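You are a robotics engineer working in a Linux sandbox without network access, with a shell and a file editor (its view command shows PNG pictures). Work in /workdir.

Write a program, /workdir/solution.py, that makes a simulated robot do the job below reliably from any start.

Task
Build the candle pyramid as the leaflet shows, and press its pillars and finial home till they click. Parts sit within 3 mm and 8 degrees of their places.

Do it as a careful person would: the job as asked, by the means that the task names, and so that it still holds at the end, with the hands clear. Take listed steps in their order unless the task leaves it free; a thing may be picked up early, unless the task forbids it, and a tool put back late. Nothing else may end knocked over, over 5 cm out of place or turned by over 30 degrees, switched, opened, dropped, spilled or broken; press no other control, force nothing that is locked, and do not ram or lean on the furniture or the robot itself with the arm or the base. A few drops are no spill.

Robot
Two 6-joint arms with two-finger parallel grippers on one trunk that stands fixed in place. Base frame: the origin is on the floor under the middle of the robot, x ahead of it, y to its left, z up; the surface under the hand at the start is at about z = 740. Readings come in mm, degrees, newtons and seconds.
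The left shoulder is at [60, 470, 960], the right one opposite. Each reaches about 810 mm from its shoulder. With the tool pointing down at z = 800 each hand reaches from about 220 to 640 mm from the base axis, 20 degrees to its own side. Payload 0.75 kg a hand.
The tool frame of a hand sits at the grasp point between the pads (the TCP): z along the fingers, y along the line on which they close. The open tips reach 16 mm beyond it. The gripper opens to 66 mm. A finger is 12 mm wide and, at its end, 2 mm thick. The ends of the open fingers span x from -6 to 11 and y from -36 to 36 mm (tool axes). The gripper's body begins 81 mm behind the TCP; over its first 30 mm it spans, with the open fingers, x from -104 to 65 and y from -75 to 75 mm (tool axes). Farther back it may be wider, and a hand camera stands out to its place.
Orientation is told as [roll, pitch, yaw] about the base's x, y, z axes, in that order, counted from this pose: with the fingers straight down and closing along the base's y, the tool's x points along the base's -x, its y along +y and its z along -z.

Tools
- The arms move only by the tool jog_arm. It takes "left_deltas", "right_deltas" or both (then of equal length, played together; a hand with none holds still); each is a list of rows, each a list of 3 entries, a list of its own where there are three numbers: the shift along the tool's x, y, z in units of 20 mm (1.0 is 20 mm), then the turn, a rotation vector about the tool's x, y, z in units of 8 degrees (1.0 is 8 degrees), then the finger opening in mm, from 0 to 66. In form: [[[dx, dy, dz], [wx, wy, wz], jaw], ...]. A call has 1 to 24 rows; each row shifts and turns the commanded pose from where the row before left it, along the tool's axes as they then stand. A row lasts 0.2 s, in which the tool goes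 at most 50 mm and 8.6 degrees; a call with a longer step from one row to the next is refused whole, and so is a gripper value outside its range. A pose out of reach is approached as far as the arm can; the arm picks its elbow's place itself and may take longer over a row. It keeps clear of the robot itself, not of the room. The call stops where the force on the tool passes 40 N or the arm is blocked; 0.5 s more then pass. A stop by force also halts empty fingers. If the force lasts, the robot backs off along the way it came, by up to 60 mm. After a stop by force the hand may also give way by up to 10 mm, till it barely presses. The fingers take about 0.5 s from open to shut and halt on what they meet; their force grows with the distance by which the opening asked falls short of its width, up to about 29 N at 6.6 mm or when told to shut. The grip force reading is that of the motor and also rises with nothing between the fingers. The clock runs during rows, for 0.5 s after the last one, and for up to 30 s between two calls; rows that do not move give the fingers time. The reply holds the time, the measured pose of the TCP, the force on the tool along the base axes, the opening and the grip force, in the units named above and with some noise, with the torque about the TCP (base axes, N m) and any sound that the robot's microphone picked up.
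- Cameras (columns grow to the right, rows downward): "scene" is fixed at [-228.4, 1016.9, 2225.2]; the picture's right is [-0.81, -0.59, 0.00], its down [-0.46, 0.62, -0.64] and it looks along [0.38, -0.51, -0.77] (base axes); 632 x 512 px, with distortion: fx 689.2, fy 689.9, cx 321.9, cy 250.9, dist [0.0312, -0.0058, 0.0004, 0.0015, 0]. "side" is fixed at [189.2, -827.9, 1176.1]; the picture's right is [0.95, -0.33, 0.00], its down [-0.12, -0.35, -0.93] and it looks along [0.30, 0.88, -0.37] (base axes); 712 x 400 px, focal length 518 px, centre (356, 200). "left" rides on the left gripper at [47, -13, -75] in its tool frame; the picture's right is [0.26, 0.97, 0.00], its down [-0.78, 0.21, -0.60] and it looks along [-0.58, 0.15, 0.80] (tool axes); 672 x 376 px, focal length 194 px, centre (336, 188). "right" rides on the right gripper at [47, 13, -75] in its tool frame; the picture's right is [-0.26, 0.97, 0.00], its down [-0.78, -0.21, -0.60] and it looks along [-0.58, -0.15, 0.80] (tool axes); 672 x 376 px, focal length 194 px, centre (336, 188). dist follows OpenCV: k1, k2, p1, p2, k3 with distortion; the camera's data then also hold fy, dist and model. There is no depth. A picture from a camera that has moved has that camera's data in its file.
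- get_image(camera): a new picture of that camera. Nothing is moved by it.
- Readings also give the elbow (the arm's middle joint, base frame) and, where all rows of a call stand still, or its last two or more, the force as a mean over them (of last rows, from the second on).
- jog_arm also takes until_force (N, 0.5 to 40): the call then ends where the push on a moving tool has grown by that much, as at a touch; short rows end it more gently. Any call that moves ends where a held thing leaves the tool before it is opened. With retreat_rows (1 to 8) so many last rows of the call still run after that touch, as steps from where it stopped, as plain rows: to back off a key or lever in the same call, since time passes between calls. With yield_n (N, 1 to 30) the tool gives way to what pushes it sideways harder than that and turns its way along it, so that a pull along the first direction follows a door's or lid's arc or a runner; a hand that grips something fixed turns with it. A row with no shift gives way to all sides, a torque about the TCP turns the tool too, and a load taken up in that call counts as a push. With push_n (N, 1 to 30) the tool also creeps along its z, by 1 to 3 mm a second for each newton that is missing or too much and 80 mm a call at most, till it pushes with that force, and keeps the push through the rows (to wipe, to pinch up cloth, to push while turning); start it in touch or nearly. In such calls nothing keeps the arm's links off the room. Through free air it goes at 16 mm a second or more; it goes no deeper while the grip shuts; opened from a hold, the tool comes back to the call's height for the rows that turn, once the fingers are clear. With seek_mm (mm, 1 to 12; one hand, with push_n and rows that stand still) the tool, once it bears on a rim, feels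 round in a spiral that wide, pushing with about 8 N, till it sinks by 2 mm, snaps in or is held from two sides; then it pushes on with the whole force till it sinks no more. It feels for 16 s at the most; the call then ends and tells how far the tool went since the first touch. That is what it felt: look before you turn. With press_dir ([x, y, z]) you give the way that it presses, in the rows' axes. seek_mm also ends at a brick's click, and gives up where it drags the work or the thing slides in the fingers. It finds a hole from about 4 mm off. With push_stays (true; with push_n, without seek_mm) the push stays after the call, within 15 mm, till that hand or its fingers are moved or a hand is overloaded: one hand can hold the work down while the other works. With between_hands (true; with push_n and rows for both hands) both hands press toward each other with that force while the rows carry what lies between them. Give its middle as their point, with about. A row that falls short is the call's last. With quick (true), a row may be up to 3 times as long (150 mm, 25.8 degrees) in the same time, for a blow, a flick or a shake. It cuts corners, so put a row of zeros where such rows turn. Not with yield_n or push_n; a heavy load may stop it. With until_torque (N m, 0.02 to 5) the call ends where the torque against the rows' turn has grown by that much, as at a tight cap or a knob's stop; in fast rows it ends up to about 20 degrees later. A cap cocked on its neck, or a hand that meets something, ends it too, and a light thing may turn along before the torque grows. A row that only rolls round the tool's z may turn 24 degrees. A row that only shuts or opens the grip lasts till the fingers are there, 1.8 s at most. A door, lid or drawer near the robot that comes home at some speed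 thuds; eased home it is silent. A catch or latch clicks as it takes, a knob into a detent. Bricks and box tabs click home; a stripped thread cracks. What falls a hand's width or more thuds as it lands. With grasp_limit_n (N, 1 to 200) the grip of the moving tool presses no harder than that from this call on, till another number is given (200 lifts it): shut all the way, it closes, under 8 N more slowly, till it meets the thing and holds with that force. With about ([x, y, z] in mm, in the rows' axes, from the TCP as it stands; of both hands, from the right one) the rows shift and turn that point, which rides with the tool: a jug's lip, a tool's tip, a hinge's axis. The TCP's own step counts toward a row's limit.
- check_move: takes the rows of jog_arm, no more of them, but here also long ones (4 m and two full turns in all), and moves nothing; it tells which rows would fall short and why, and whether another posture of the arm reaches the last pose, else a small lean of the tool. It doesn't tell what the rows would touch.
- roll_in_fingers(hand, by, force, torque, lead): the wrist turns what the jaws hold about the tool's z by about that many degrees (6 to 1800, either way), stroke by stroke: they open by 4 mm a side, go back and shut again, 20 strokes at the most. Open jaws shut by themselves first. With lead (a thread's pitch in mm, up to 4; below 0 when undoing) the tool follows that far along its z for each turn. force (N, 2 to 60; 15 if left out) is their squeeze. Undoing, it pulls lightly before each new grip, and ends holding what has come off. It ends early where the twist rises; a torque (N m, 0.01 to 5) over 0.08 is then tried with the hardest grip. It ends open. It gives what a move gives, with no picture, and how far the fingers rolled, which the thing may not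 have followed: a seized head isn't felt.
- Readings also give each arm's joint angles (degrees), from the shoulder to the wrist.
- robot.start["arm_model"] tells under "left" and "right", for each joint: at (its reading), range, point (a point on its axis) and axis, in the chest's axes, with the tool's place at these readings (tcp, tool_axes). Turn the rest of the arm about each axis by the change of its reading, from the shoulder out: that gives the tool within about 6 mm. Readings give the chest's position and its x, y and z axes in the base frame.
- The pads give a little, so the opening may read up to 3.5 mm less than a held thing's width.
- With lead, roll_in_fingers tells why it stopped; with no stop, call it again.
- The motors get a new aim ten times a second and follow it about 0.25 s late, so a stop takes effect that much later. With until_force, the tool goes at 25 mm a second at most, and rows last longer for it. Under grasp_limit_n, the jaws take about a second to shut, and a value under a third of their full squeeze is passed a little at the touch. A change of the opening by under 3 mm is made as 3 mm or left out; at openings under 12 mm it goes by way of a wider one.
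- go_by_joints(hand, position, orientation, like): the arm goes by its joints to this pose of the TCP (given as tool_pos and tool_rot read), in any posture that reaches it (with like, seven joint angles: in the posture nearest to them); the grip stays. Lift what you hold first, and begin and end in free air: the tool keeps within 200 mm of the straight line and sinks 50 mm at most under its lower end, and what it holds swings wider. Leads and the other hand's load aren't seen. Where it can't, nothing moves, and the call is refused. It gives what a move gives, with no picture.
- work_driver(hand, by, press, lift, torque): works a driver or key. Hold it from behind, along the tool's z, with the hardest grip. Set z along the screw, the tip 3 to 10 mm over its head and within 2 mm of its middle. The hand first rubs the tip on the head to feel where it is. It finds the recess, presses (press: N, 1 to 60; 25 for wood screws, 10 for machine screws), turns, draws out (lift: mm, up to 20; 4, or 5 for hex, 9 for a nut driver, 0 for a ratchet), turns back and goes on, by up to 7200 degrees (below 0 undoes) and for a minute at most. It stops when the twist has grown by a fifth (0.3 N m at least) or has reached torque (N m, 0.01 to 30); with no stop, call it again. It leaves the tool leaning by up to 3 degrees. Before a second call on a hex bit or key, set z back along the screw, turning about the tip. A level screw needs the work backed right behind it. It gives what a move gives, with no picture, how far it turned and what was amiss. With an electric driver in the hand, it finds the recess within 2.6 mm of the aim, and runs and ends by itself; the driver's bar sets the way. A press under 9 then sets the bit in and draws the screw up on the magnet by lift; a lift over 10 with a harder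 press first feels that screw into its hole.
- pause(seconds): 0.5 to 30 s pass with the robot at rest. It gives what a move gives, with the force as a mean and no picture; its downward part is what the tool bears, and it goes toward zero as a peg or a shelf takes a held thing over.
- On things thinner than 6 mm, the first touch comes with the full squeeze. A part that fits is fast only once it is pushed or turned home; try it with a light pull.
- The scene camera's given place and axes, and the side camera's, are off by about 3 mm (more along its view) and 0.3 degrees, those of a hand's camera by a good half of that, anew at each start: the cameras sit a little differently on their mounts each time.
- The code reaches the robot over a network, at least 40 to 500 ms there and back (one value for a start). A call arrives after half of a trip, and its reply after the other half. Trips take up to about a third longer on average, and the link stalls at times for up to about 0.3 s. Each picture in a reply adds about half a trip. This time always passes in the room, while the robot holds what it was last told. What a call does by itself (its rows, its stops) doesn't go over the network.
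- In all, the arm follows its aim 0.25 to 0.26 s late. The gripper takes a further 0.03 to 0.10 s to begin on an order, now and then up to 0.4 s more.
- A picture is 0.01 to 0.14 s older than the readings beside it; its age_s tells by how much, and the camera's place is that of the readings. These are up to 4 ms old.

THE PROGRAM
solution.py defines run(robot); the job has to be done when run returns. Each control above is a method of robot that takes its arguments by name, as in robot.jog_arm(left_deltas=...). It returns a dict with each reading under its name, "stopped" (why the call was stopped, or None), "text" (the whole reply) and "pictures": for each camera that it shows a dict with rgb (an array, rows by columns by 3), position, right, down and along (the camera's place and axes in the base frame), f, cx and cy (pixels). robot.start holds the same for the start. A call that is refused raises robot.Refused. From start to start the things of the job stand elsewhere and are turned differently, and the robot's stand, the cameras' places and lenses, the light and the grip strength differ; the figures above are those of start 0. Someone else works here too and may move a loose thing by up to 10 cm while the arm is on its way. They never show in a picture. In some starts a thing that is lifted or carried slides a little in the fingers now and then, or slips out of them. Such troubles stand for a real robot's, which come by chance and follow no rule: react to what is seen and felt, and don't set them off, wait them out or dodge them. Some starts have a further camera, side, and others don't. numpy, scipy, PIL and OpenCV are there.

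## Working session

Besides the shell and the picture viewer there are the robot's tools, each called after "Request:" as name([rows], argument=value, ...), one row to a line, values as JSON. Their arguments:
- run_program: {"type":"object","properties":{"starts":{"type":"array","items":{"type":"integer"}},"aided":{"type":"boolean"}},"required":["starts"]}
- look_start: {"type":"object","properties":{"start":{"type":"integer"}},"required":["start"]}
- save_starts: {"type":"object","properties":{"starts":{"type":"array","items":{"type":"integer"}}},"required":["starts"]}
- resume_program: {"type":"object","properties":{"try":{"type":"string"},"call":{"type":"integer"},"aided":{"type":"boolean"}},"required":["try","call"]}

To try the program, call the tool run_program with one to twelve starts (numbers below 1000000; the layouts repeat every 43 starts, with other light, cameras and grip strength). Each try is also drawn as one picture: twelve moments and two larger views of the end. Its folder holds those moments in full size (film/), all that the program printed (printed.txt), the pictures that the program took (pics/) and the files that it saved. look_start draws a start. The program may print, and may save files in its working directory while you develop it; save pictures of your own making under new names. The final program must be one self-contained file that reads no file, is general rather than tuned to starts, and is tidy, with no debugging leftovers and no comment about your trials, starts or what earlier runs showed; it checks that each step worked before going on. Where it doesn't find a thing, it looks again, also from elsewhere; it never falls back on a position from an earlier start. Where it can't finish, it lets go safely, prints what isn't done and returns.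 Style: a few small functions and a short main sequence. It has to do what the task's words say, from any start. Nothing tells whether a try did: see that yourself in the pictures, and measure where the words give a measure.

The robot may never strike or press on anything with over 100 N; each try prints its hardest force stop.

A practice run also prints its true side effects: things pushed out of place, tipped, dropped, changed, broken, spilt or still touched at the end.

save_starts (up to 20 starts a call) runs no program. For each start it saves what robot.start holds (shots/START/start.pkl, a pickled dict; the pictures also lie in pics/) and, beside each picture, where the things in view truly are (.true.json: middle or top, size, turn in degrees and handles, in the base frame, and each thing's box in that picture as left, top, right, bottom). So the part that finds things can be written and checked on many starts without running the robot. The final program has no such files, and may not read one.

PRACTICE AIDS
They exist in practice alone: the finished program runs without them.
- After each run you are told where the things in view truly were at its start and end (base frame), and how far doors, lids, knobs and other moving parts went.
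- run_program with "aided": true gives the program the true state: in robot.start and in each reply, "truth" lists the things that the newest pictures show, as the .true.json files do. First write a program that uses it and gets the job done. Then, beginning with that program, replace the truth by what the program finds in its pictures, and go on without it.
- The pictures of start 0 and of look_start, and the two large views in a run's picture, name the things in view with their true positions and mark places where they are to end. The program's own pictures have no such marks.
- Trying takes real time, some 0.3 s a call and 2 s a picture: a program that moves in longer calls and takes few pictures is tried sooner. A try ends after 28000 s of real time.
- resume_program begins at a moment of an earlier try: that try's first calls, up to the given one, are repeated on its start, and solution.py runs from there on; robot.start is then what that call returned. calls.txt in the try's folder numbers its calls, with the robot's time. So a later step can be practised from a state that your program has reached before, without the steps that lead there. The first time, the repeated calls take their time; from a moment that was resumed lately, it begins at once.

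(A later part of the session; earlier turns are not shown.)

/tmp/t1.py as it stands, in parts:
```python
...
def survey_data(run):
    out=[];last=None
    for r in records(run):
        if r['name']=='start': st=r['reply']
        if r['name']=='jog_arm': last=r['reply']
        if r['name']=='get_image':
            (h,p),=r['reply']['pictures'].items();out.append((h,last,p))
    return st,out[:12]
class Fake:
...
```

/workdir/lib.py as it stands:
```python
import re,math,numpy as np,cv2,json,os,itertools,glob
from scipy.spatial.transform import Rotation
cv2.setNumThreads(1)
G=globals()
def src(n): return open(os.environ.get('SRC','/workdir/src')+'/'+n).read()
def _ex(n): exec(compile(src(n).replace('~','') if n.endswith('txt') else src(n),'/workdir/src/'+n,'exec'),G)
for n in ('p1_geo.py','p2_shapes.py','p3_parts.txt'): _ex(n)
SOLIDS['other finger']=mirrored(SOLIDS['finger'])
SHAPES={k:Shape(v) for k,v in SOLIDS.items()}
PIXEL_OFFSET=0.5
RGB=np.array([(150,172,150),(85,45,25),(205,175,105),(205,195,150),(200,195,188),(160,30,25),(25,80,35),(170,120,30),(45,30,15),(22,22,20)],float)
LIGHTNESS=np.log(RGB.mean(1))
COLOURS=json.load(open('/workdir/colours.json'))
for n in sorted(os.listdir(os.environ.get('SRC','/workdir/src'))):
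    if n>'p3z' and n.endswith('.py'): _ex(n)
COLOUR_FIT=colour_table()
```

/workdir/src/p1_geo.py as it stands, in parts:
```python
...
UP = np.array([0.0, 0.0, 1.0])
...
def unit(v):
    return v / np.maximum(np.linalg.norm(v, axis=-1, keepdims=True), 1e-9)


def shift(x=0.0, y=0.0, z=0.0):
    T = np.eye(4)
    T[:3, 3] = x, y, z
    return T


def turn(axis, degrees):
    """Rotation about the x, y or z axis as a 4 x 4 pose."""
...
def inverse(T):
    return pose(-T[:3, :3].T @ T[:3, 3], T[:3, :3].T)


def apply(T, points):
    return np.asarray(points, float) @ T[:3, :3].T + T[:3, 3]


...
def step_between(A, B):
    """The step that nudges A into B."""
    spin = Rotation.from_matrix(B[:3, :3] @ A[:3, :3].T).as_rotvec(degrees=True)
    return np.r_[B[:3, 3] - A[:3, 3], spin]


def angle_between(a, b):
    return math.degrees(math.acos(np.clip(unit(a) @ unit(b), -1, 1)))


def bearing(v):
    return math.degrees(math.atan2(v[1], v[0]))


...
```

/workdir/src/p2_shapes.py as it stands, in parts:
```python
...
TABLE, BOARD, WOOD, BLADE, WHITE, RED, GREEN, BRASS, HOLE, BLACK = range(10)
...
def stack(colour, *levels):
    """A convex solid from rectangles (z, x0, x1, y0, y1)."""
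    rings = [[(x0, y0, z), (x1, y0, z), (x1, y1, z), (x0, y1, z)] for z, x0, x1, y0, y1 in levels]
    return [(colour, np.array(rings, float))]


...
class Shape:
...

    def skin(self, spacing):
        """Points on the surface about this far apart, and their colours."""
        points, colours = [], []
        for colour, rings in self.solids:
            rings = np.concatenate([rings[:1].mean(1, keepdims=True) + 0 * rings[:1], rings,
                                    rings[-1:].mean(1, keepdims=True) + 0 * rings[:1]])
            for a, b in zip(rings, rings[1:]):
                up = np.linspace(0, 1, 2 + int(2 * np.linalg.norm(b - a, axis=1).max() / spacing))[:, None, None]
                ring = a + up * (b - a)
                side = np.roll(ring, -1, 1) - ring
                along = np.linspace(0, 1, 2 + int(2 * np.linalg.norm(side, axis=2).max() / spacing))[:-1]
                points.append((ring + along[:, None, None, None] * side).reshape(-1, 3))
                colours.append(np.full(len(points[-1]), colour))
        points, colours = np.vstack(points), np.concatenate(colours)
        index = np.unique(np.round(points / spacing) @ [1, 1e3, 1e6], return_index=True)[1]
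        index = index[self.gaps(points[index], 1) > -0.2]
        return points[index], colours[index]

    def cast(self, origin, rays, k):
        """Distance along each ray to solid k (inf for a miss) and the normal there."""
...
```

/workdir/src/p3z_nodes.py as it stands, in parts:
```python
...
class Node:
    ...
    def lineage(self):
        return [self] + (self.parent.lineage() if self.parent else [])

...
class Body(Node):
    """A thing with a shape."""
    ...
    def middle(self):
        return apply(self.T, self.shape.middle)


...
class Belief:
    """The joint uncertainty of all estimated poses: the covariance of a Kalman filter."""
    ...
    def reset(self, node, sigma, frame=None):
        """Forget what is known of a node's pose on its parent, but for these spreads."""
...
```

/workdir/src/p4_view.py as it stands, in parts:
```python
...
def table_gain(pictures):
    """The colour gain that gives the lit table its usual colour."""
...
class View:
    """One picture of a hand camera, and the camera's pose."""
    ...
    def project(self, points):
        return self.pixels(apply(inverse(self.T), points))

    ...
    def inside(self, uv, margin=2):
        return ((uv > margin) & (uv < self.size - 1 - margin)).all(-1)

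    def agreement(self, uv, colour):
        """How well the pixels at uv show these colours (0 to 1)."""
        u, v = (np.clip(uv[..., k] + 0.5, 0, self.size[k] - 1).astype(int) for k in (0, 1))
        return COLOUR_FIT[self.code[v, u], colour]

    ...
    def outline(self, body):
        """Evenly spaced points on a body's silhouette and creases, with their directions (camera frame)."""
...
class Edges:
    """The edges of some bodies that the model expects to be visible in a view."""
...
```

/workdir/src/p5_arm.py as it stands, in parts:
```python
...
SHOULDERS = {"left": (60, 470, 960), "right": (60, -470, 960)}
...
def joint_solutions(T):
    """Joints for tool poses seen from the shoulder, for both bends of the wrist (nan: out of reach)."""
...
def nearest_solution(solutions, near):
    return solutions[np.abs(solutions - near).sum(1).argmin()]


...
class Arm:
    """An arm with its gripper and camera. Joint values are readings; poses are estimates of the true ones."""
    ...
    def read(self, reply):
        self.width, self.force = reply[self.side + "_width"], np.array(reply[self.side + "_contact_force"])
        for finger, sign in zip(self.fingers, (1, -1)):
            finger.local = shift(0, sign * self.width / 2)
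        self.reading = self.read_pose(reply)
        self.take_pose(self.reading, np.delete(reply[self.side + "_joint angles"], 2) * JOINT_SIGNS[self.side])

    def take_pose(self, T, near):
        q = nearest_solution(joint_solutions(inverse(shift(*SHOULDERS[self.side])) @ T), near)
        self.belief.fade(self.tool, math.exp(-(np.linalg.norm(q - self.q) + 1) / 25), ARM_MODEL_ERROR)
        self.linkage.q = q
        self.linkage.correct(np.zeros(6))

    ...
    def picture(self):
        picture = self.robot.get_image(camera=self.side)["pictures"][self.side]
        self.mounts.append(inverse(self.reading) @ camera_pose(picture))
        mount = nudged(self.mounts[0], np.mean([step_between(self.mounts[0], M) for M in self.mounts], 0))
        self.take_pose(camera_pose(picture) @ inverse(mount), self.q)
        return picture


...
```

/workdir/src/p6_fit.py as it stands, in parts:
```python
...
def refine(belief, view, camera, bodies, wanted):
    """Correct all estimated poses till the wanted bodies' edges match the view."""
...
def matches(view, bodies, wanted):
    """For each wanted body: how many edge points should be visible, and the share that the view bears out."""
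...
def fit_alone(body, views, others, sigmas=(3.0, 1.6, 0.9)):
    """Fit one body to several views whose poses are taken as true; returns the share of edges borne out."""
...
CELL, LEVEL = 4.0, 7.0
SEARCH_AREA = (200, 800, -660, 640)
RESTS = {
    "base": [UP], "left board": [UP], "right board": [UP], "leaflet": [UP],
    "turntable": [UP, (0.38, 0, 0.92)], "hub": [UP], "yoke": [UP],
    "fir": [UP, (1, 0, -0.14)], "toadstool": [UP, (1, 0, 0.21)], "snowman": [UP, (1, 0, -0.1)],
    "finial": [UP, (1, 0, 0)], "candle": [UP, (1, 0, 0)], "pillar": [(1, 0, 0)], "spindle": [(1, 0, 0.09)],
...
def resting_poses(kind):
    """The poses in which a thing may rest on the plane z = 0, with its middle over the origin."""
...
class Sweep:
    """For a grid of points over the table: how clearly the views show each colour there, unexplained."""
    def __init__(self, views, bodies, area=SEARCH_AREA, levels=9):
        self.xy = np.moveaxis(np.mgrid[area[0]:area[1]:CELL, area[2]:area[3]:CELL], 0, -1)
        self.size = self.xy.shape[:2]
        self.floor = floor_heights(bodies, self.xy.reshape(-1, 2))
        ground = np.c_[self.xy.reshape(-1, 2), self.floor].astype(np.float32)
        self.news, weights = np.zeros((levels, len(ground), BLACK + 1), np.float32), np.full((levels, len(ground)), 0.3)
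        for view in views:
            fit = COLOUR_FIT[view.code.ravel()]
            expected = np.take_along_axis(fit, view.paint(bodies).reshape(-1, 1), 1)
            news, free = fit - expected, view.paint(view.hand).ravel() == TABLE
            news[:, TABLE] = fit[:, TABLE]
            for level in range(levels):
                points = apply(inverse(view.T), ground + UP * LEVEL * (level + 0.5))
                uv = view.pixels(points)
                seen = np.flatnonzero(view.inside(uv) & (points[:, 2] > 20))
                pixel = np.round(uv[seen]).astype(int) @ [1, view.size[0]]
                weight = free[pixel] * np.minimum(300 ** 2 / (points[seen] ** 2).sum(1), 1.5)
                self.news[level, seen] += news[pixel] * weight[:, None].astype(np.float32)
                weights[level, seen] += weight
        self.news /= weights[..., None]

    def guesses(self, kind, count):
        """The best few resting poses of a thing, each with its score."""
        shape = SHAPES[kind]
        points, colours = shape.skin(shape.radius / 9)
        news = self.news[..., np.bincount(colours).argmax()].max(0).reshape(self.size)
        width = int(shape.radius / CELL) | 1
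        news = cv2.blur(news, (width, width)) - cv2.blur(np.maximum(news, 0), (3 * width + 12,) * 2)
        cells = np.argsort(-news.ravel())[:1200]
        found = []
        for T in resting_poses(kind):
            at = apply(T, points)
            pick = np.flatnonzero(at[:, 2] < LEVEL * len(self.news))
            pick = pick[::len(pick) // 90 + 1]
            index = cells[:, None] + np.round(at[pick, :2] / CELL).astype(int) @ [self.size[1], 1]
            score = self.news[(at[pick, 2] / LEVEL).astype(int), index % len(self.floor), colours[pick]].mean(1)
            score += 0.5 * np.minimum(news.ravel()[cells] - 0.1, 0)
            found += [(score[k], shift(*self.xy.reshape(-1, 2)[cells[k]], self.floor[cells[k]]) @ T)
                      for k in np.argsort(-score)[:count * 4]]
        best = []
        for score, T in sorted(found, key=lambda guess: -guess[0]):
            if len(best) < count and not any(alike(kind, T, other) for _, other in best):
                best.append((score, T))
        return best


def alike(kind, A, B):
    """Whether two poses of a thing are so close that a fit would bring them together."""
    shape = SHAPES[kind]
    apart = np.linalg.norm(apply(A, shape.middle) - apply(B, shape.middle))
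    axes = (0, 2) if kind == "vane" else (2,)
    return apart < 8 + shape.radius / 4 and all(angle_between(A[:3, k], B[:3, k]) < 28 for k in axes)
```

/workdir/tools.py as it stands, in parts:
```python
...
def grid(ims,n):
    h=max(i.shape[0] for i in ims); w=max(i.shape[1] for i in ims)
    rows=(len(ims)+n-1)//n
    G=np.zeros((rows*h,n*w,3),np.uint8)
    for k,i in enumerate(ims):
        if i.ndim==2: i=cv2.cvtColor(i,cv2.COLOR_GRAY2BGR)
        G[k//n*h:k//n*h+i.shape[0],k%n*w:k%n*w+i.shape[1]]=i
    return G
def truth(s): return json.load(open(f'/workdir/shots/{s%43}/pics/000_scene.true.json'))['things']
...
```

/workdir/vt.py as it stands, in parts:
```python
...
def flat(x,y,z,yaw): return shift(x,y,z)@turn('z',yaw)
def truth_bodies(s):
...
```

```bash
cd /workdir; export OMP_NUM_THREADS=1 OPENBLAS_NUM_THREADS=1
python3 - <<'E'
s=open('/workdir/src/p6_fit.py').read()
s=s.replace("news[:, TABLE] = fit[:, TABLE]","news[:, TABLE] = expected[:, 0]")
s=s.replace('''        news = cv2.blur(news, (width, width)) - cv2.blur(np.maximum(news, 0), (3 * width + 12,) * 2)
        cells = np.argsort(-news.ravel())[:1200]
''','''        explained = cv2.blur(self.news[0, :, TABLE].reshape(self.size), (width + 40, width + 40))
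        on_table = np.minimum(explained.ravel() / 0.35, 1)
        cells = np.argsort(-cv2.blur(news, (width, width)).ravel() * on_table)[:1200]
''').replace('''            score += 0.5 * np.minimum(news.ravel()[cells] - 0.1, 0)
''','''            score *= on_table[cells]
''').replace('SEARCH_AREA = (200, 800, -660, 640)','SEARCH_AREA = (200, 740, -660, 640)')
open('/workdir/src/p6_fit.py','w').write(s)
s=open('/workdir/src/p5_arm.py').read()
s=s.replace('''        q = nearest_solution(joint_solutions(inverse(shift(*SHOULDERS[self.side])) @ T), near)
''','''        self.assume(nearest_solution(joint_solutions(inverse(shift(*SHOULDERS[self.side])) @ T), near))

    def assume(self, q):
''')
open('/workdir/src/p5_arm.py','w').write(s)
E
cat > /tmp/t2.py <<'E'
from t1 import *
def calibrate(s,run=None,verbose=False):
    st,S=survey_data(run or f'009_start{s}');R=Fake();R.start=st;B=Belief();arms={h:Arm(R,h,B) for h in SHOULDERS};V=[];t0=time.time()
    for h in arms: arms[h].gain=table_gain([p for k,_,p in S if k==h])
    for h,r,p in S:
        a=arms[h];a.read(r);R.pic=p;a.picture();v=View(p,a.gain);v.hand=[Body(f.kind,f.T) for f in a.fingers];v.q=a.q;v.arm=a;V.append(v)
    bodies=[]
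    for k,area in (('right board',(200,740,-660,0)),('left board',(200,740,0,640))):
        T=Sweep([v for v in V if v.arm.side in k],[],area,3).guesses(k,1)[0][1];bodies.append(B.reset(Body(k,T),(20,20,.05,.02,.02,5)))
    rb,lb=bodies
    for k,p,T in [('candle',rb,shift(*a)) for a in CANDLE_STANDS]+[('pillar',rb,shift(*a)) for a in PILLAR_STANDS]+[('spindle',rb,shift(*SPINDLE_STAND)),('yoke',lb,shift(0,0,8))]:
        bodies.append(B.reset(Body(k,T,p),(.4,.4,.1,.7,.7,.5)))
    for v in V:
        a=v.arm;a.assume(v.q);own=rb if a.side=='right' else lb
        refine(B,v,a.camera,bodies+a.fingers,[b for b in bodies if own in b.lineage()]+a.fingers)
        if verbose:print(a.side,a.linkage.offsets,np.sqrt(np.diag(B.P)[a.linkage.slot]),[(b.kind[:3],int(n),round(float(m),2)) for b,(n,m) in matches(v,bodies+a.fingers,bodies+a.fingers).items() if n])
    for v in V:
        a=v.arm;a.assume(v.q);v.T=a.camera.T;v.hand=[Body(f.kind,f.T) for f in a.fingers]
    return B,arms,V,bodies
if __name__=='__main__':
  for s in eval(sys.argv[1]):
    t0=time.time();B,arms,V,bodies=calibrate(s,verbose=len(sys.argv)>2);t1=time.time()-t0;tb={b.kind:b for b in truth_bodies(s)}
    print(s,'%.1fs'%t1,np.array([matches(v,bodies+v.hand,bodies[:2])[bodies[v.arm.side=='left']][1] for v in V]),[step_between(tb[b.kind].T,b.T)[[0,1,5]].round(1).tolist() for b in bodies[:2]])
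    for a in arms.values():print('   ',a.linkage.offsets,step_between(shift(*SHOULDERS[a.side]),a.stand.T),step_between(a.mounts[0],a.camera.local))
E
cd /tmp; python3 /tmp/t2.py "[35]" v;python3 /tmp/t2.py "(1,4,5,7,11,18,21,22,37)"
```

```text
right [ 0.07 -0.03 -0.02  0.02  0.83 -0.77] [0.67 0.42 0.47 0.64 0.62 2.49] [('rig', 470, 0.63), ('can', 22, 0.51), ('can', 22, 0.59), ('can', 24, 0.68), ('pil', 105, 0.56), ('pil', 101, 0.69), ('fin', 86, 0.73), ('oth', 80, 0.56)]
right [ 0.08  0.01 -0.07 -0.19  0.92 -1.65] [0.66 0.39 0.44 0.37 0.52 0.99] [('rig', 577, 0.65), ('can', 23, 0.55), ('can', 22, 0.68), ('can', 10, 0.67), ('can', 4, 0.38), ('pil', 91, 0.51), ('pil', 91, 0.71), ('fin', 85, 0.66), ('oth', 79, 0.59)]
right [ 0.1   0.1  -0.07 -0.19  0.69 -1.1 ] [0.66 0.35 0.33 0.32 0.25 0.23] [('rig', 394, 0.7), ('can', 25, 0.53), ('can', 18, 0.84), ('can', 12, 0.7), ('can', 15, 0.79), ('pil', 138, 0.66), ('pil', 100, 0.64), ('spi', 91, 0.5), ('fin', 85, 0.55), ('oth', 80, 0.79)]
right [ 0.08 -0.27  0.14 -0.38  0.62 -1.15] [0.66 0.29 0.19 0.11 0.22 0.17] [('rig', 378, 0.55), ('can', 29, 0.58), ('can', 30, 0.5), ('can', 28, 0.45), ('can', 25, 0.5), ('pil', 36, 0.51), ('pil', 95, 0.65), ('spi', 89, 0.43), ('fin', 87, 0.77), ('oth', 80, 0.79)]
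right [ 0.07 -0.45  0.13 -0.39  0.57 -1.17] [0.66 0.22 0.17 0.06 0.17 0.14] [('rig', 303, 0.52), ('lef', 124, 0.22), ('can', 17, 0.46), ('can', 18, 0.42), ('can', 18, 0.36), ('can', 22, 0.45), ('pil', 47, 0.46), ('pil', 62, 0.52), ('spi', 62, 0.41), ('yok', 49, 0.18), ('fin', 85, 0.29), ('oth', 79, 0.67)]
right [ 0.05 -0.47  0.1  -0.38  0.58 -1.18] [0.66 0.16 0.14 0.05 0.15 0.12] [('rig', 397, 0.51), ('lef', 55, 0.19), ('can', 17, 0.41), ('can', 20, 0.43), ('can', 20, 0.4), ('can', 24, 0.48), ('pil', 41, 0.36), ('pil', 51, 0.4), ('spi', 57, 0.39), ('yok', 40, 0.19), ('fin', 85, 0.38), ('oth', 79, 0.51)]
left [ 0.1  -0.02 -0.02 -0.94  1.41  1.19] [0.67 0.42 0.47 0.63 0.63 2.24] [('rig', 167, 0.15), ('lef', 393, 0.48), ('yok', 50, 0.75), ('fin', 77, 0.46), ('oth', 86, 0.5)]
left [ 0.07 -0.03 -0.02 -1.24  1.49  0.46] [0.67 0.42 0.45 0.39 0.57 0.91] [('rig', 130, 0.33), ('lef', 593, 0.45), ('pil', 90, 0.19), ('yok', 126, 0.74), ('fin', 78, 0.58), ('oth', 87, 0.76)]
left [ 0.07  0.1   0.06 -1.26  0.94  0.29] [0.67 0.35 0.36 0.36 0.29 0.27] [('rig', 9, 0.47), ('lef', 243, 0.67), ('yok', 208, 0.74), ('fin', 77, 0.58), ('oth', 86, 0.49)]
left [ 0.07  0.11  0.12 -1.19  0.93  0.34] [0.67 0.32 0.22 0.15 0.24 0.21] [('rig', 67, 0.52), ('lef', 422, 0.6), ('yok', 193, 0.63), ('fin', 78, 0.61), ('oth', 86, 0.49)]
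left [ 0.07 -0.04  0.06 -1.17  0.93  0.36] [0.66 0.24 0.18 0.06 0.19 0.15] [('rig', 170, 0.41), ('lef', 537, 0.61), ('can', 8, 0.22), ('can', 3, 0.29), ('can', 4, 0.39), ('can', 7, 0.33), ('pil', 37, 0.31), ('pil', 30, 0.24), ('spi', 25, 0.12), ('yok', 131, 0.74), ('fin', 78, 0.44), ('oth', 86, 0.21)]
left [ 0.06  0.01  0.04 -1.15  0.93  0.34] [0.66 0.18 0.15 0.04 0.15 0.13] [('rig', 184, 0.41), ('lef', 367, 0.62), ('can', 13, 0.43), ('can', 7, 0.54), ('can', 4, 0.11), ('can', 1, 0.02), ('pil', 30, 0.21), ('pil', 28, 0.34), ('spi', 23, 0.08), ('yok', 131, 0.69), ('fin', 78, 0.31), ('oth', 86, 0.26)]
35 1.3s [0.63 0.66 0.71 0.56 0.52 0.51 0.47 0.45 0.66 0.6  0.6  0.62] [[-2.4, -1.3, -0.3], [-2.6, -2.5, -0.4]]
    [ 0.06  0.01  0.04 -1.15  0.93  0.34] [1.11 0.2  3.24 0.08 0.17 0.02] [ 2.08  0.9   1.08 -0.15 -0.21 -0.03]
    [ 0.05 -0.47  0.1  -0.38  0.58 -1.18] [ 0.18  0.28  1.83 -0.13  0.61  0.02] [-0.84  0.94  0.57  0.09 -0.25  0.  ]
1 1.0s [0.61 0.57 0.64 0.66 0.67 0.59 0.65 0.61 0.57 0.64 0.62 0.55] [[0.3, -1.2, -0.1], [19.4, 21.6, 2.0]]
    [ 0.52 -0.27 -0.36  3.42 -2.62  1.48] [-0.03  1.99  3.13  0.24  0.67  0.17] [ 2.26 -1.03 -3.35  0.02 -0.24  0.03]
    [ 0.08  0.08  0.11 -0.59 -0.59  0.98] [-1.32  0.43  1.99 -0.27  0.03  0.03] [-1.84  0.91  1.65  0.17 -0.45 -0.07]
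4 1.3s [0.6  0.53 0.71 0.52 0.53 0.49 0.49 0.53 0.44 0.61 0.64 0.58] [[7.1, -6.0, -0.4], [-2.2, 8.3, 0.1]]
    [-0.3  -0.38 -0.42  3.27  1.6  -3.05] [ 0.01 -0.76  1.56  0.38  0.69 -0.1 ] [-1.72 -1.12  2.1   0.09 -0.18  0.25]
    [ 0.31  0.46 -0.31 -3.14 -1.46  0.29] [-2.07  0.71  1.1  -0.14 -0.19  0.1 ] [ 1.06 -1.24 -0.12  0.12 -0.39  0.14]
5 1.2s [0.57 0.53 0.68 0.59 0.55 0.53 0.53 0.41 0.53 0.73 0.66 0.58] [[8.2, -5.2, -0.5], [0.1, -2.1, -0.6]]
    [ 0.36  0.18  0.05 -2.4   0.1   1.03] [ 1.43  1.45  4.22 -0.03  0.04  0.12] [ 2.16  2.08  0.25  0.06 -0.19  0.13]
    [ 0.02  0.4   0.1  -1.46 -2.31 -1.12] [-0.5  -0.1   1.87 -0.25 -0.4   0.01] [ 0.05  0.83 -0.58  0.16 -0.42 -0.04]
7 1.3s [0.61 0.59 0.72 0.59 0.51 0.52 0.56 0.48 0.7  0.67 0.67 0.64] [[-6.5, 6.0, 0.3], [3.7, -1.5, -0.5]]
    [-0.01 -0.36 -0.3  -0.67 -0.2   0.27] [ 1.94 -0.16  2.02  0.16  0.65 -0.  ] [ 2.17  0.19 -1.67  0.12 -0.34 -0.02]
    [ 0.17 -0.19  0.05  1.06  1.01  0.86] [-0.25  0.99  2.2   0.02  0.43  0.05] [ 3.73 -1.18 -0.36  0.08 -0.31  0.25]
11 1.4s [0.57 0.52 0.64 0.55 0.57 0.58 0.59 0.54 0.62 0.72 0.67 0.62] [[0.8, 4.1, 0.2], [1.1, -3.8, -0.0]]
    [ 0.05  0.27 -0.05 -1.53 -0.12 -2.9 ] [ 1.1   0.19  3.85  0.04 -0.03  0.02] [ 2.34  0.24  0.78  0.11 -0.36  0.04]
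    [-0.14  0.33  0.05  1.96 -0.77 -0.74] [-0.12 -0.95  3.45 -0.03 -0.09 -0.04] [ 4.8  -0.35  2.03  0.27 -0.37 -0.02]
18 1.3s [0.45 0.51 0.61 0.54 0.55 0.49 0.62 0.59 0.61 0.58 0.62 0.53] [[2.0, -3.3, 0.3], [-0.4, -4.5, -0.3]]
    [-0.37  0.1  -0.47  0.24  0.08 -4.45] [-0.86 -1.31  2.29  0.18  0.27 -0.12] [ 1.95  1.38  0.04 -0.14 -0.1   0.14]
    [ 0.31  0.41 -0.51 -2.24 -0.23  1.72] [-1.73  0.89  1.96 -0.32 -0.12  0.1 ] [-0.21 -0.81  0.71  0.09 -0.36 -0.15]
21 1.3s [0.57 0.56 0.67 0.55 0.6  0.6  0.5  0.53 0.54 0.66 0.69 0.61] [[9.4, -13.7, -1.4], [-5.5, 4.6, 0.4]]
    [-0.18 -0.27  0.26  1.78  1.56 -1.74] [ 0.68 -0.29  3.18  0.23  0.36 -0.06] [ 0.38 -0.09  0.89 -0.07 -0.27 -0.08]
    [-0.04 -0.59 -0.2  -5.26 -0.07 -2.17] [ 2.3   1.92  0.69 -0.36  0.78 -0.01] [ 0.17  1.87  0.53 -0.07 -0.18 -0.14]
22 1.3s [0.51 0.56 0.63 0.56 0.62 0.57 0.56 0.55 0.6  0.68 0.61 0.59] [[5.7, 3.5, -0.2], [6.1, 10.4, 0.7]]
    [-0.09 -0.19 -0.12  2.71 -0.79 -0.15] [-0.19 -0.41  2.05  0.32  0.35 -0.03] [ 0.13  0.91  1.77  0.13 -0.18  0.12]
    [-0.29 -0.23 -0.26  2.71 -1.12 -4.18] [ 0.32 -1.91  1.69  0.09  0.41 -0.1 ] [ 1.94 -1.94  2.69 -0.1  -0.26 -0.05]
37 1.3s [0.46 0.44 0.53 0.43 0.42 0.4  0.56 0.48 0.55 0.54 0.57 0.52] [[5.4, 2.9, 0.4], [10.0, 3.2, 0.4]]
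    [-0.13  0.23 -0.58  1.38 -1.82 -1.66] [-0.45 -0.53  3.8   0.02  0.34 -0.04] [-1.25  1.03  1.57  0.   -0.35  0.29]
    [-0.16  0.61 -0.16  1.96 -2.19  0.63] [-2.12 -1.41  3.17 -0.15 -0.32 -0.05] [ 1.36  0.58  2.72 -0.01 -0.49  0.04]
```

```bash
cd /workdir; export OMP_NUM_THREADS=1 OPENBLAS_NUM_THREADS=1
python3 - <<'E'
s=open('/workdir/src/p6_fit.py').read()
s=s.replace('''    def guesses(self, kind, count):''','''    def erase(self, body):
        """Take the evidence around a body as explained."""
        cells = np.round((apply(body.T, body.shape.skin(CELL)[0])[:, :2] - self.xy[0, 0]) / CELL).astype(int)
        taken = np.zeros(self.size, np.uint8)
        taken[tuple(np.clip(cells, 0, np.array(self.size) - 1).T)] = 1
        self.news[:, cv2.dilate(taken, np.ones((3, 3))).ravel() > 0, TABLE + 1:] = 0

    def guesses(self, kind, count):''')
s+='''def best_views(views, point, count):
    """The views that show a point best."""
    def worth(view):
        around = view.project(point + 12 * np.vstack([np.eye(3), -np.eye(3)]))
        free = view.inside(around, 4) & (view.cast(around, view.hand)[1] < 0)
        return free.mean() / np.linalg.norm(point - view.T[:3, 3]) * (apply(inverse(view.T), point)[2] > 0)
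    ranked = sorted(((worth(view), k) for k, view in enumerate(views)), reverse=True)
    return [views[k] for value, k in ranked[:count] if value > 0.3 * ranked[0][0]]


def colour_share(body, views, others):
    """The share of a body's visible surface that has its colour, where the other bodies don't account for that."""
    points = apply(body.T, body.shape.skin(body.shape.radius / 10)[0])
    total, count = 0.0, 5
    for view in views:
        uv = view.project(points)
        uv = uv[view.inside(uv)]
        _, owner, colour, _ = view.cast(uv, [body] + others + view.hand)
        uv, colour = uv[owner == 0], colour[owner == 0]
        total += (view.agreement(uv, colour) - 0.7 * view.agreement(uv, view.cast(uv, others)[2])).sum()
        count += len(uv)
    return total / count


def best_fit(kind, guesses, views, others):
    """Fit each guessed pose to the views; returns the best body and its score."""
    best = (None, 0.0)
    for T in guesses:
        body = Body(kind, T)
        chosen = best_views(views, body.middle, 4)
        score = fit_alone(body, chosen, others)
        score = math.sqrt(score * max(colour_share(body, chosen, others), 0))
        best = max(best, (body, score), key=lambda fit: fit[1])
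    return best


'''
open('/workdir/src/p6_fit.py','w').write(s)
s=open('/workdir/src/p2_shapes.py').read()
s=s.replace("    def skin(self","    @functools.cache\n    def skin(self")
open('/workdir/src/p2_shapes.py','w').write(s)
E
sed -i 's/itertools,glob/itertools,functools,glob/' lib.py
cat > /tmp/t6.py <<'E'
from t2 import *
def detect(s,run=None):
    B,arms,V,bodies=calibrate(s,run);t0=time.time();log=[]
    VL=[v for v in V if v.arm.side=='left']
    b,sc=best_fit('base',[T for _,T in Sweep(VL,bodies,(340,740,-260,300),4).guesses('base',1) for T in [T@turn('z',a) for a in (0,45,90,135)]],VL,bodies);log.append('base %.2f'%sc)
    T=flat(*b.T[:2,3],740,bearing(b.T[:3,0]));bodies.append(B.reset(Body('base',T),(10,10,.05,.02,.02,3)))
    for v in V[::-1]:
        a=v.arm;a.assume(v.q);own=bodies[a.side=='left']
        refine(B,v,a.camera,bodies+a.fingers,[b for b in bodies if own not in b.lineage()])
    for v in V:
        a=v.arm;a.assume(v.q);v.T=a.camera.T;v.hand=[Body(f.kind,f.T) for f in a.fingers]
    T=Sweep(V,bodies,(600,920,-350,400),9).guesses('leaflet',1)[0][1];b,sc=best_fit('leaflet',[T],V,bodies);bodies.append(b);log.append('leaf %.2f %s'%(sc,step_between(np.eye(4),b.T).round(1)))
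    n=0;log.append('\n    holders')
    for S in VANE_STANDS:
        T=bodies[1].T@S;b,sc=best_fit('vane',[T],V,bodies);d=step_between(T,b.T);log.append('%.2f(%.1f)'%(sc,np.abs(d).max()))
        if sc>.45 and np.abs(d).max()<4: bodies.append(b);n+=1
    sw=Sweep(V,bodies);log.append('\n   ')
    for k in ['turntable','hub','fir','toadstool','snowman','finial']+['vane']*(6-n):
        g=sw.guesses(k,6 if k=='vane' else 3);b,sc=best_fit(k,[T for _,T in g],V,bodies);bodies.append(b);sw.erase(b)
        tr=[x for x in truth(s) if x['name'].endswith(k)];e=min([np.linalg.norm(x['centre'][:2]-b.middle[:2]) for x in tr]+[99])
        log.append('%s %.2f %.2f e%.0f'%(k[:4],g[0][0],sc,e)+(' %s'%b.T[2,:3].round(2) if k=='vane' else ' t%.0f'%angle_between(b.T[:3,2],UP)))
    print(s,'%.1fs'%(time.time()-t0),*log)
    return B,arms,V,bodies
def sheet(V,bodies,B2,size=130):
    ims=[]
    for b in B2:
        for v in (best_views(V,b.middle,3)*3)[:3]:
            E=Edges(v,bodies+v.hand,[bodies.index(b)]);c=v.project(b.middle);r=max(12,1.15*b.shape.radius*v.f/apply(inverse(v.T),b.middle)[2]);k=size/(2*r)
            M=np.array([[k,0,size/2-k*c[0]],[0,k,size/2-k*c[1]]]);im=cv2.warpAffine(np.clip(v.rgb[...,::-1],0,255).astype('u1'),M,(size,size),flags=cv2.INTER_CUBIC)
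            for u in E.uv@M[:,:2].T+M[:,2]: cv2.circle(im,(int(u[0]*8),int(u[1]*8)),5,(255,120,0),-1,cv2.LINE_AA,3)
            ims.append(im)
    return ims
if __name__=='__main__':
    ims=[]
    for s in eval(sys.argv[1]):
        B,arms,V,bodies=detect(s);ims+=sheet(V,bodies,[b for b in bodies if b.kind=='finial' or b.kind=='vane' and b.T[2,2]<.99])
    cv2.imwrite('/workdir/v/a.png',grid(ims,12))
E
cd /tmp; python3 /tmp/t6.py "(35,1,4,5,7,11,18,21,22,37)"
```

```text
Traceback (most recent call last):
  File "/tmp/t6.py", line 36, in <module>
    B,arms,V,bodies=detect(s);ims+=sheet(V,bodies,[b for b in bodies if b.kind=='finial' or b.kind=='vane' and b.T[2,2]<.99])
                    ~~~~~~^^^
  File "/tmp/t6.py", line 15, in detect
    T=bodies[1].T@S;b,sc=best_fit('vane',[T],V,bodies);d=step_between(T,b.T);log.append('%.2f(%.1f)'%(sc,np.abs(d).max()))
                                                                        ^^^
AttributeError: 'NoneType' object has no attribute 'T'
```

```bash
cd /workdir; export OMP_NUM_THREADS=1 OPENBLAS_NUM_THREADS=1
sed -i 's/    best = (None, 0.0)/    best = (None, -1.0)/' src/p6_fit.py; cd /tmp; python3 /tmp/t6.py "(35,1,4,5,7,11,18,21,22,37)"
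```

```text
35 7.5s base 0.68 leaf 0.68 [653.6  98.5 745.   -0.1   0.2   4.7] 
    holders 0.00(6.6) 0.00(10.3) 0.00(5.8) 0.80(1.4) 0.81(1.7) 0.00(10.9) 
    turn 0.64 0.75 e3 t0 hub 0.61 0.67 e3 t0 fir 0.54 0.73 e3 t2 toad 0.39 0.16 e99 t65 snow 0.49 0.34 e99 t85 fini 0.84 0.70 e99 t85 vane 0.52 0.69 e99 [-0.09 -0.84  0.54] vane 0.35 0.66 e2 [ 0.03 -0.85  0.52] vane 0.34 0.22 e99 [0.1  0.98 0.16] vane 0.31 0.16 e99 [ 0.04  0.78 -0.62]
1 5.3s base 0.52 leaf 0.29 [ 744.8 -101.6  731.4   -4.1   -4.1  -14. ] 
    holders 0.00(11.0) 0.76(1.7) 0.76(1.7) 0.77(1.6) 0.76(2.2) 0.66(2.2) 
    turn 0.65 0.73 e10 t1 hub 0.57 0.24 e99 t6 fir 0.44 0.79 e9 t0 toad 0.40 0.31 e99 t75 snow 0.48 0.15 e99 t98 fini 0.59 0.68 e99 t85 vane 0.48 0.24 e99 [ 0.27  0.96 -0.1 ]
4 5.9s base 0.69 leaf 0.61 [671.9 113.2 732.7  -3.3   0.6  -4.8] 
    holders 0.00(9.6) 0.75(1.8) 0.78(1.6) 0.80(1.5) 0.00(10.5) 0.82(1.9) 
    turn 0.63 0.73 e4 t1 hub 0.67 0.75 e3 t0 fir 0.50 0.75 e4 t0 toad 0.39 0.20 e99 t88 snow 0.53 0.35 e99 t101 fini 0.84 0.63 e99 t88 vane 0.40 0.11 e99 [ 0.01  0.83 -0.56] vane 0.32 0.19 e99 [-0.1   0.9  -0.42]
5 5.6s base 0.51 leaf 0.67 [695.  160.9 745.2  -0.1   0.4   1.7] 
    holders 0.00(7.2) 0.77(1.7) 0.78(1.8) 0.74(1.8) 0.76(1.9) 0.74(2.1) 
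    turn 0.65 0.73 e3 t1 hub 0.67 0.65 e4 t16 fir 0.38 0.62 e4 t1 toad 0.33 0.14 e99 t82 snow 0.45 0.76 e4 t0 fini 0.77 0.67 e99 t88 vane 0.59 0.27 e99 [ 0.16 -0.61  0.78]
7 5.5s base 0.66 leaf 0.41 [676.8 100.  733.3   4.8  -1.6  13.9] 
    holders 0.08(23.2) 0.81(1.6) 0.80(1.4) 0.81(1.5) 0.80(1.6) 0.80(1.7) 
    turn 0.62 0.54 e0 t1 hub 0.61 0.71 e2 t0 fir 0.56 0.72 e1 t1 toad 0.42 0.17 e99 t69 snow 0.57 0.37 e99 t90 fini 0.72 0.70 e99 t88 vane 0.42 0.30 e99 [ 0.08 -0.65  0.75]
11 6.0s base 0.73 leaf 0.45 [715.3  14.3 739.1   1.9   0.8   3. ] 
    holders 0.00(10.5) 0.00(4.1) 0.77(1.7) 0.75(1.7) 0.77(2.2) 0.77(2.0) 
    turn 0.68 0.76 e2 t0 hub 0.67 0.43 e5 t7 fir 0.54 0.64 e1 t1 toad 0.47 0.61 e2 t79 snow 0.59 0.35 e99 t79 fini 0.83 0.65 e99 t86 vane 0.36 0.16 e99 [ 0.21 -0.97  0.08] vane 0.33 0.17 e75 [0.17 0.98 0.06]
18 5.5s base 0.58 leaf 0.69 [701.4 -20.9 745.5   0.    0.2   1.1] 
    holders 0.00(14.2) 0.74(1.4) 0.75(2.3) 0.75(2.6) 0.75(2.5) 0.00(11.9) 
    turn 0.68 0.65 e2 t1 hub 0.61 0.66 e4 t0 fir 0.51 0.68 e2 t0 toad 0.38 0.28 e99 t78 snow 0.50 0.32 e99 t85 fini 0.80 0.58 e99 t73 vane 0.48 0.21 e99 [ 0.17 -0.98 -0.02] vane 0.43 0.25 e99 [0.38 0.93 0.  ]
21 5.0s base 0.43 leaf 0.40 [594.6 165.  747.9   6.8   4.9   9.5] 
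    holders 0.73(1.7) 0.77(1.6) 0.78(1.7) 0.80(1.7) 0.00(7.3) 0.77(2.2) 
    turn 0.65 0.74 e1 t1 hub 0.67 0.72 e2 t13 fir 0.37 0.68 e2 t0 toad 0.37 0.13 e99 t71 snow 0.55 0.32 e99 t26 fini 0.77 0.64 e99 t89 vane 0.69 0.69 e99 [ 0.14 -0.95  0.27]
22 6.0s base 0.58 leaf 0.30 [763.2 -49.5 733.3   0.4   1.7   3.8] 
    holders 0.78(2.0) 0.76(1.8) 0.74(1.8) 0.00(6.6) 0.00(26.6) 0.70(2.0) 
    turn 0.67 0.71 e8 t0 hub 0.61 0.65 e6 t0 fir 0.60 0.75 e9 t99 toad 0.37 0.68 e10 t1 snow 0.51 0.37 e99 t82 fini 0.57 0.52 e99 t87 vane 0.60 0.31 e99 [ 0.13  0.44 -0.89] vane 0.58 0.25 e99 [ 0.05 -0.62  0.78]
37 5.1s base 0.66 leaf 0.66 [723.8  36.7 740.2  -1.5   1.1  -1.8] 
    holders 0.74(2.3) 0.73(3.3) 0.73(3.3) 0.69(3.1) 0.74(3.9) 0.00(8.4) 
    turn 0.64 0.67 e9 t21 hub 0.63 0.62 e8 t2 fir 0.43 0.66 e9 t0 toad 0.43 0.25 e99 t77 snow 0.47 0.19 e99 t89 fini 0.73 0.56 e99 t90 vane 0.48 0.22 e99 [ 0.24 -0.96  0.15]
```

```bash
cd /workdir; export OMP_NUM_THREADS=1 OPENBLAS_NUM_THREADS=1; cat > /tmp/t7.py <<'E'
from t6 import *
rows=[]
for s in (35,4,22):
    B,arms,V,bodies=detect(s);known=[b for b in bodies[:-1] if b.kind not in('turntable','hub','fir','toadstool','snowman','finial') and not(b.kind=='vane' and b.T[2,2]<.99)];sw=Sweep(V,known)
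    n=sw.news.reshape(9,*sw.size,10)
    a=np.stack([n[0,...,TABLE]]*3,-1);ims=[a]
    for l in (1,4): ims.append(np.stack([n[l,...,WHITE],np.maximum(n[l,...,BLADE],n[l,...,WOOD]),n[l,...,RED]],-1))
    rows+=[up(np.clip(i[::-1,::-1]*255,0,255).astype('u1'),2,cv2.INTER_NEAREST) for i in ims]
cv2.imwrite('/workdir/v/a.png',grid(rows,3))
E
cd /tmp; python3 t7.py >/dev/null
```

```text
(no output)
```

View /workdir/v/a.png

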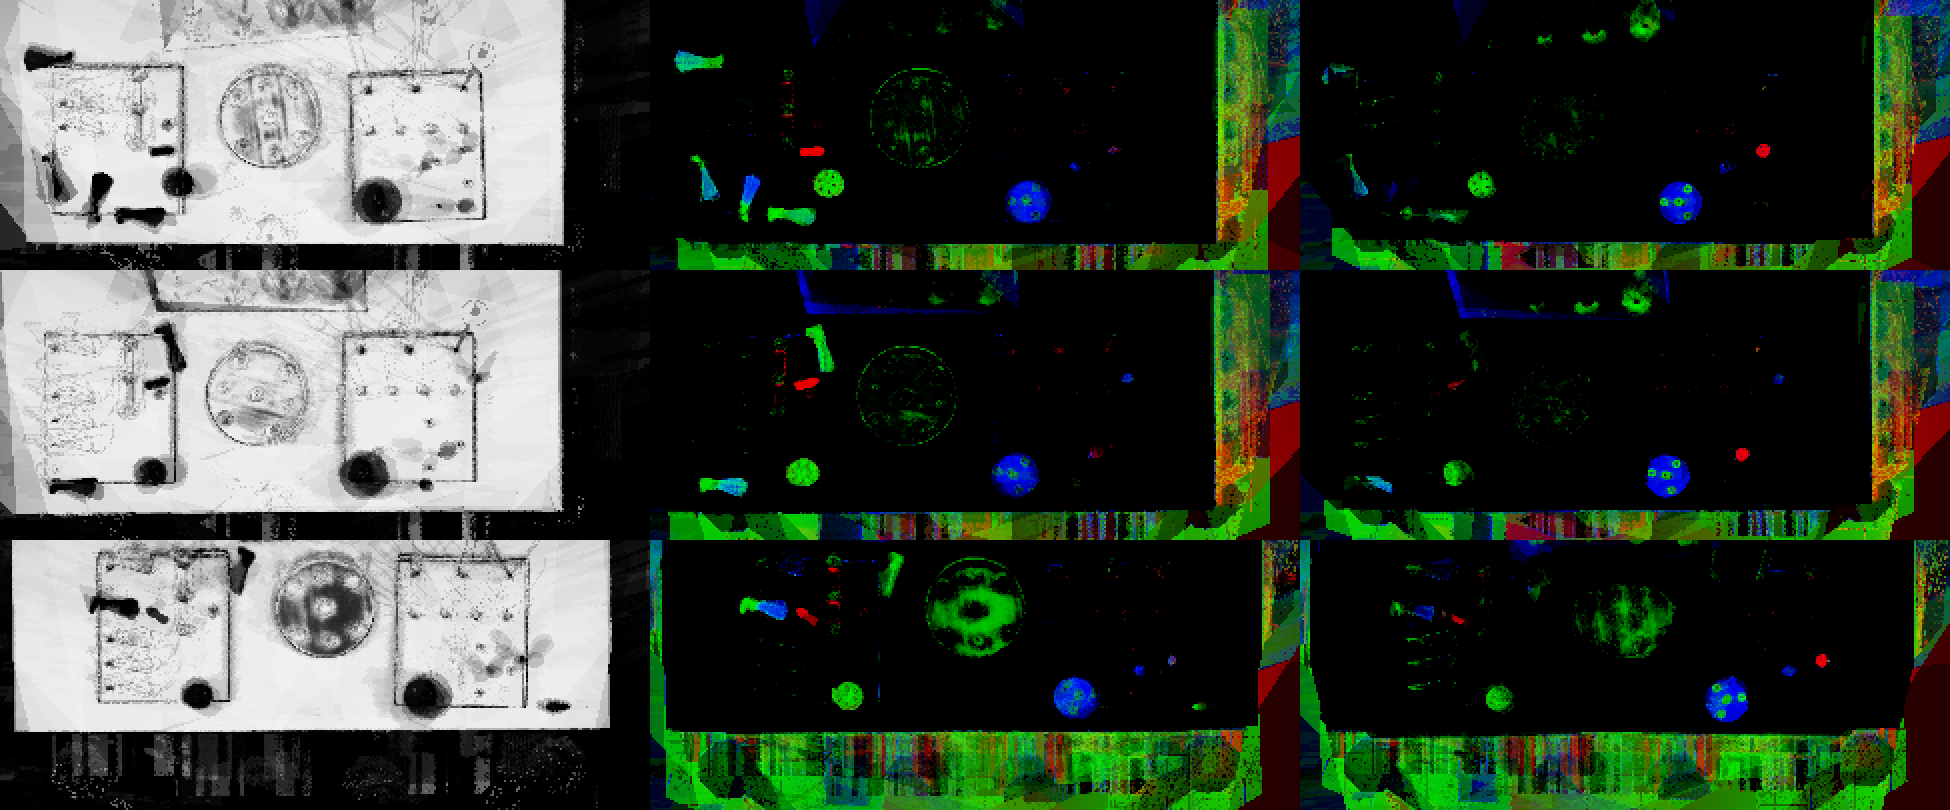

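```bash
cd /workdir; export OMP_NUM_THREADS=1 OPENBLAS_NUM_THREADS=1
python3 - <<'E'
s=open('/workdir/src/p6_fit.py').read()
a=s.index('    def guesses(self');b=s.index('def alike')
s=s[:a]+'''    def table_outline(self):
        """The convex outline of the area in which the views show the table and the known bodies."""
        known = cv2.blur(self.news[0, :, TABLE].reshape(self.size), (5, 5)) > 0.55
        _, labels, stats, _ = cv2.connectedComponentsWithStats(known.astype(np.uint8))
        return cv2.convexHull(self.xy[labels == 1 + stats[1:, cv2.CC_STAT_AREA].argmax()].astype(np.float32))[:, 0]

    def guesses(self, kind, count, allowed=True):
        """The best few resting poses of a thing, with its middle over an allowed cell."""
        shape = SHAPES[kind]
        points, colours = shape.skin(shape.radius / 9)
        used, colours = np.unique(colours, return_inverse=True)
        news = self.news[..., used].reshape(len(self.news), *self.size, -1)
        width = int(min(np.median(np.ptp(shape.vertices, axis=0)), 60) / CELL) | 1
        around = np.array([cv2.blur(np.maximum(level, 0), (2 * width + 1,) * 2) for level in news])
        news = (news - 0.6 * around.reshape(news.shape)).reshape(len(news), -1, len(used))
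        main = news[..., np.bincount(colours).argmax()].max(0).reshape(self.size)
        cells = np.argsort(-cv2.blur(main, (int(shape.radius / CELL) | 1,) * 2).ravel() * allowed)[:1500]
        found = []
        for T in resting_poses(kind):
            at = apply(T, points)
            pick = np.flatnonzero(at[:, 2] < LEVEL * len(news))
            pick = pick[::len(pick) // 90 + 1]
            index = cells[:, None] + np.round(at[pick, :2] / CELL).astype(int) @ [self.size[1], 1]
            score = news[(at[pick, 2] / LEVEL).astype(int), index % len(self.floor), colours[pick]].mean(1)
            found += [(score[k], cells[k], T) for k in np.argsort(-score)[:count * 4]]
        best = []
        for _, cell, T in sorted(found, key=lambda guess: -guess[0])[:300]:
            T = shift(*self.xy.reshape(-1, 2)[cell], self.floor[cell]) @ T
            if len(best) < count and not any(alike(kind, T, other) for other in best):
                best.append(T)
        return best


def depth_inside(outline, xy):
    """How far points lie inside a convex outline."""
    inward = unit(np.roll(outline, -1, 0) - outline)[:, ::-1] * [-1, 1]
    return (xy @ inward.T - (inward * outline).sum(1)).min(-1)


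'''+s[b:]
open('/workdir/src/p6_fit.py','w').write(s)
s=open('/tmp/t2.py').read().replace("guesses(k,1)[0][1]","guesses(k,1)[0]");open('/tmp/t2.py','w').write(s)
s=open('/tmp/t6.py').read()
s=s.replace("[T for _,T in Sweep(VL,bodies,(340,740,-260,300),4).guesses('base',1) for T in [T@turn('z',a) for a in (0,45,90,135)]]","[T@turn('z',a) for T in sw.guesses('base',1,depth_inside(outline,sw.xy.reshape(-1,2))>90) for a in (0,45,90,135)]")
s=s.replace("    VL=[v for v in V if v.arm.side=='left']\n","    VL=[v for v in V if v.arm.side=='left'];outline=Sweep(V,bodies,(100,900,-900,900),1).table_outline();sw=Sweep(VL,bodies,(200,800,-300,340),4)\n")
s=s.replace("T=Sweep(V,bodies,(600,920,-350,400),9).guesses('leaflet',1)[0][1];b,sc=best_fit('leaflet',[T],V,bodies)","b,sc=best_fit('leaflet',Sweep(V,bodies,(560,920,-350,400),9).guesses('leaflet',1),V,bodies)")
s=s.replace("sw=Sweep(V,bodies);log","sw=Sweep(V,bodies);xy=sw.xy.reshape(-1,2);ok=(depth_inside(outline,xy)>5)&(apply(inverse([b for b in bodies if b.kind=='leaflet'][0].T),np.c_[xy,0*xy[:,0]+740])[:,0]<0);log")
s=s.replace("3);b,sc=best_fit(k,[T for _,T in g],V,bodies)","3,ok);b,sc=best_fit(k,g,V,bodies);b.sc=sc").replace("'%s %.2f %.2f e%.0f'%(k[:4],g[0][0],sc,e)","'%s %.2f e%.0f'%(k[:4],sc,e)")
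s=s.replace("log.append('\\n    holders')","pass").replace(";log.append('%.2f(%.1f)'%(sc,np.abs(d).max()))","").replace("np.abs(d).max()<4","np.abs(d).max()<5")
open('/tmp/t6.py','w').write(s)
E
cd /tmp; python3 /tmp/t6.py "(35,1,4,5,7,11,18,21,22,37)"
```

```text
35 6.2s base 0.68 leaf 0.68 [653.6  98.5 745.1  -0.1   0.2   4.7] 
    turn 0.75 e3 t0 hub 0.67 e3 t0 fir 0.73 e3 t2 toad 0.22 e99 t79 snow 0.23 e99 t93 fini 0.70 e99 t85 vane 0.73 e2 [ 0.02 -0.86  0.52] vane 0.69 e99 [-0.09 -0.84  0.54] vane 0.62 e2 [-0.12 -0.66  0.74] vane 0.17 e99 [ 0.19 -0.96  0.21]
1 5.2s base 0.68 leaf 0.61 [727.3 -31.3 749.3   0.8   0.6   1.1] 
    turn 0.73 e10 t1 hub 0.62 e23 t0 fir 0.80 e10 t0 toad 0.70 e12 t1 snow 0.69 e12 t1 fini 0.68 e99 t85 vane 0.70 e15 [ 0.06 -0.97  0.24]
4 6.1s base 0.69 leaf 0.73 [653.4 115.  745.7  -0.    0.7   0.3] 
    turn 0.73 e4 t1 hub 0.75 e3 t0 fir 0.75 e4 t0 toad 0.19 e99 t73 snow 0.35 e99 t101 fini 0.63 e99 t88 vane 0.69 e99 [-0.02 -0.94  0.33] vane 0.23 e99 [ 0.17 -0.97  0.17]
5 5.5s base 0.51 leaf 0.67 [695.3 160.8 745.2  -0.1   0.3   1.7] 
    turn 0.73 e3 t1 hub 0.65 e4 t16 fir 0.62 e4 t1 toad 0.10 e99 t76 snow 0.76 e4 t0 fini 0.67 e99 t88 vane 0.75 e4 [ 0.14 -0.94  0.31]
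7 5.7s base 0.66 leaf 0.75 [639.   48.6 745.6  -0.    0.4  -1.6] 
    turn 0.74 e1 t1 hub 0.71 e1 t0 fir 0.72 e1 t1 toad 0.67 e1 t0 snow 0.37 e99 t89 fini 0.69 e99 t88 vane 0.26 e99 [-0.06 -0.55  0.83]
11 6.1s base 0.73 leaf 0.69 [705.   60.1 745.6  -0.    0.4  -0. ] 
    turn 0.76 e2 t0 hub 0.43 e5 t7 fir 0.64 e1 t1 toad 0.61 e2 t79 snow 0.59 e2 t1 fini 0.65 e99 t86 vane 0.75 e1 [ 0.16 -0.99  0.02] vane 0.72 e2 [ 0.17 -0.98  0.02]
18 5.5s base 0.58 leaf 0.68 [701.7 -20.8 745.5   0.    0.2   1.1] 
    turn 0.65 e2 t1 hub 0.66 e4 t0 fir 0.69 e2 t0 toad 0.11 e99 t87 snow 0.36 e99 t84 fini 0.57 e99 t105 vane 0.70 e4 [ 0.17 -0.99  0.03] vane 0.42 e99 [ 0.17  0.98 -0.05]
21 5.3s base 0.44 leaf 0.77 [600.   17.9 745.7  -0.    0.9   1.7] 
    turn 0.74 e2 t1 hub 0.45 e2 t4 fir 0.68 e3 t0 toad 0.67 e2 t1 snow 0.63 e1 t1 fini 0.65 e99 t89 vane 0.71 e99 [ 0.14 -0.95  0.27]
22 8.3s base 0.20 leaf 0.23 [801.4  15.8 741.4  -4.9  -3.2  15.6] 
    turn 0.70 e10 t0 hub 0.33 e53 t13 fir 0.74 e11 t99 toad 0.66 e13 t1 snow 0.77 e11 t1 fini 0.30 e99 t85 vane 0.28 e99 [ 0.47  0.88 -0.  ] vane 0.31 e99 [ 0.11 -0.84  0.53] vane 0.21 e99 [0.08 0.96 0.27] vane 0.21 e99 [ 0.08  1.   -0.01] vane 0.28 e9 [-0.03 -0.58  0.82] vane 0.23 e99 [ 0.11  0.72 -0.69]
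37 5.3s base 0.66 leaf 0.71 [714.9  38.4 746.1  -0.1   0.6   0.4] 
    turn 0.67 e9 t21 hub 0.62 e8 t2 fir 0.66 e9 t0 toad 0.52 e9 t1 snow 0.15 e99 t87 fini 0.56 e99 t90 vane 0.61 e99 [ 0.24 -0.97  0.06]
```

```bash
cd /workdir; export OMP_NUM_THREADS=1 OPENBLAS_NUM_THREADS=1; cat > /tmp/t7.py <<'E'
from t6 import *
for s in (35,4,7,18):
    B,arms,V,bodies=detect(s)
    for b in bodies:
        if getattr(b,'sc',1)<.45: print('  wrong',b.kind,b.middle.round(),[(o.kind,np.linalg.norm(o.middle-b.middle).round()) for o in bodies if o is not b and np.linalg.norm(o.middle-b.middle)<80])
E
cd /tmp; python3 t7.py | grep wrong
```

```text
  wrong toadstool [359. 436. 759.] [('vane', np.float64(16.0))]
  wrong snowman [364. 523. 761.] []
  wrong vane [462. 125. 766.] [('base', np.float64(49.0))]
  wrong toadstool [ 366. -519.  753.] []
  wrong snowman [310. 477. 756.] [('vane', np.float64(80.0))]
  wrong vane [447. 118. 764.] [('base', np.float64(41.0))]
  wrong snowman [330. 455. 761.] [('vane', np.float64(62.0))]
  wrong vane [511.  90. 767.] [('base', np.float64(33.0))]
  wrong toadstool [720. 588. 751.] []
  wrong snowman [656. 374. 754.] [('vane', np.float64(26.0))]
  wrong vane [663. 349. 753.] [('snowman', np.float64(26.0))]
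```

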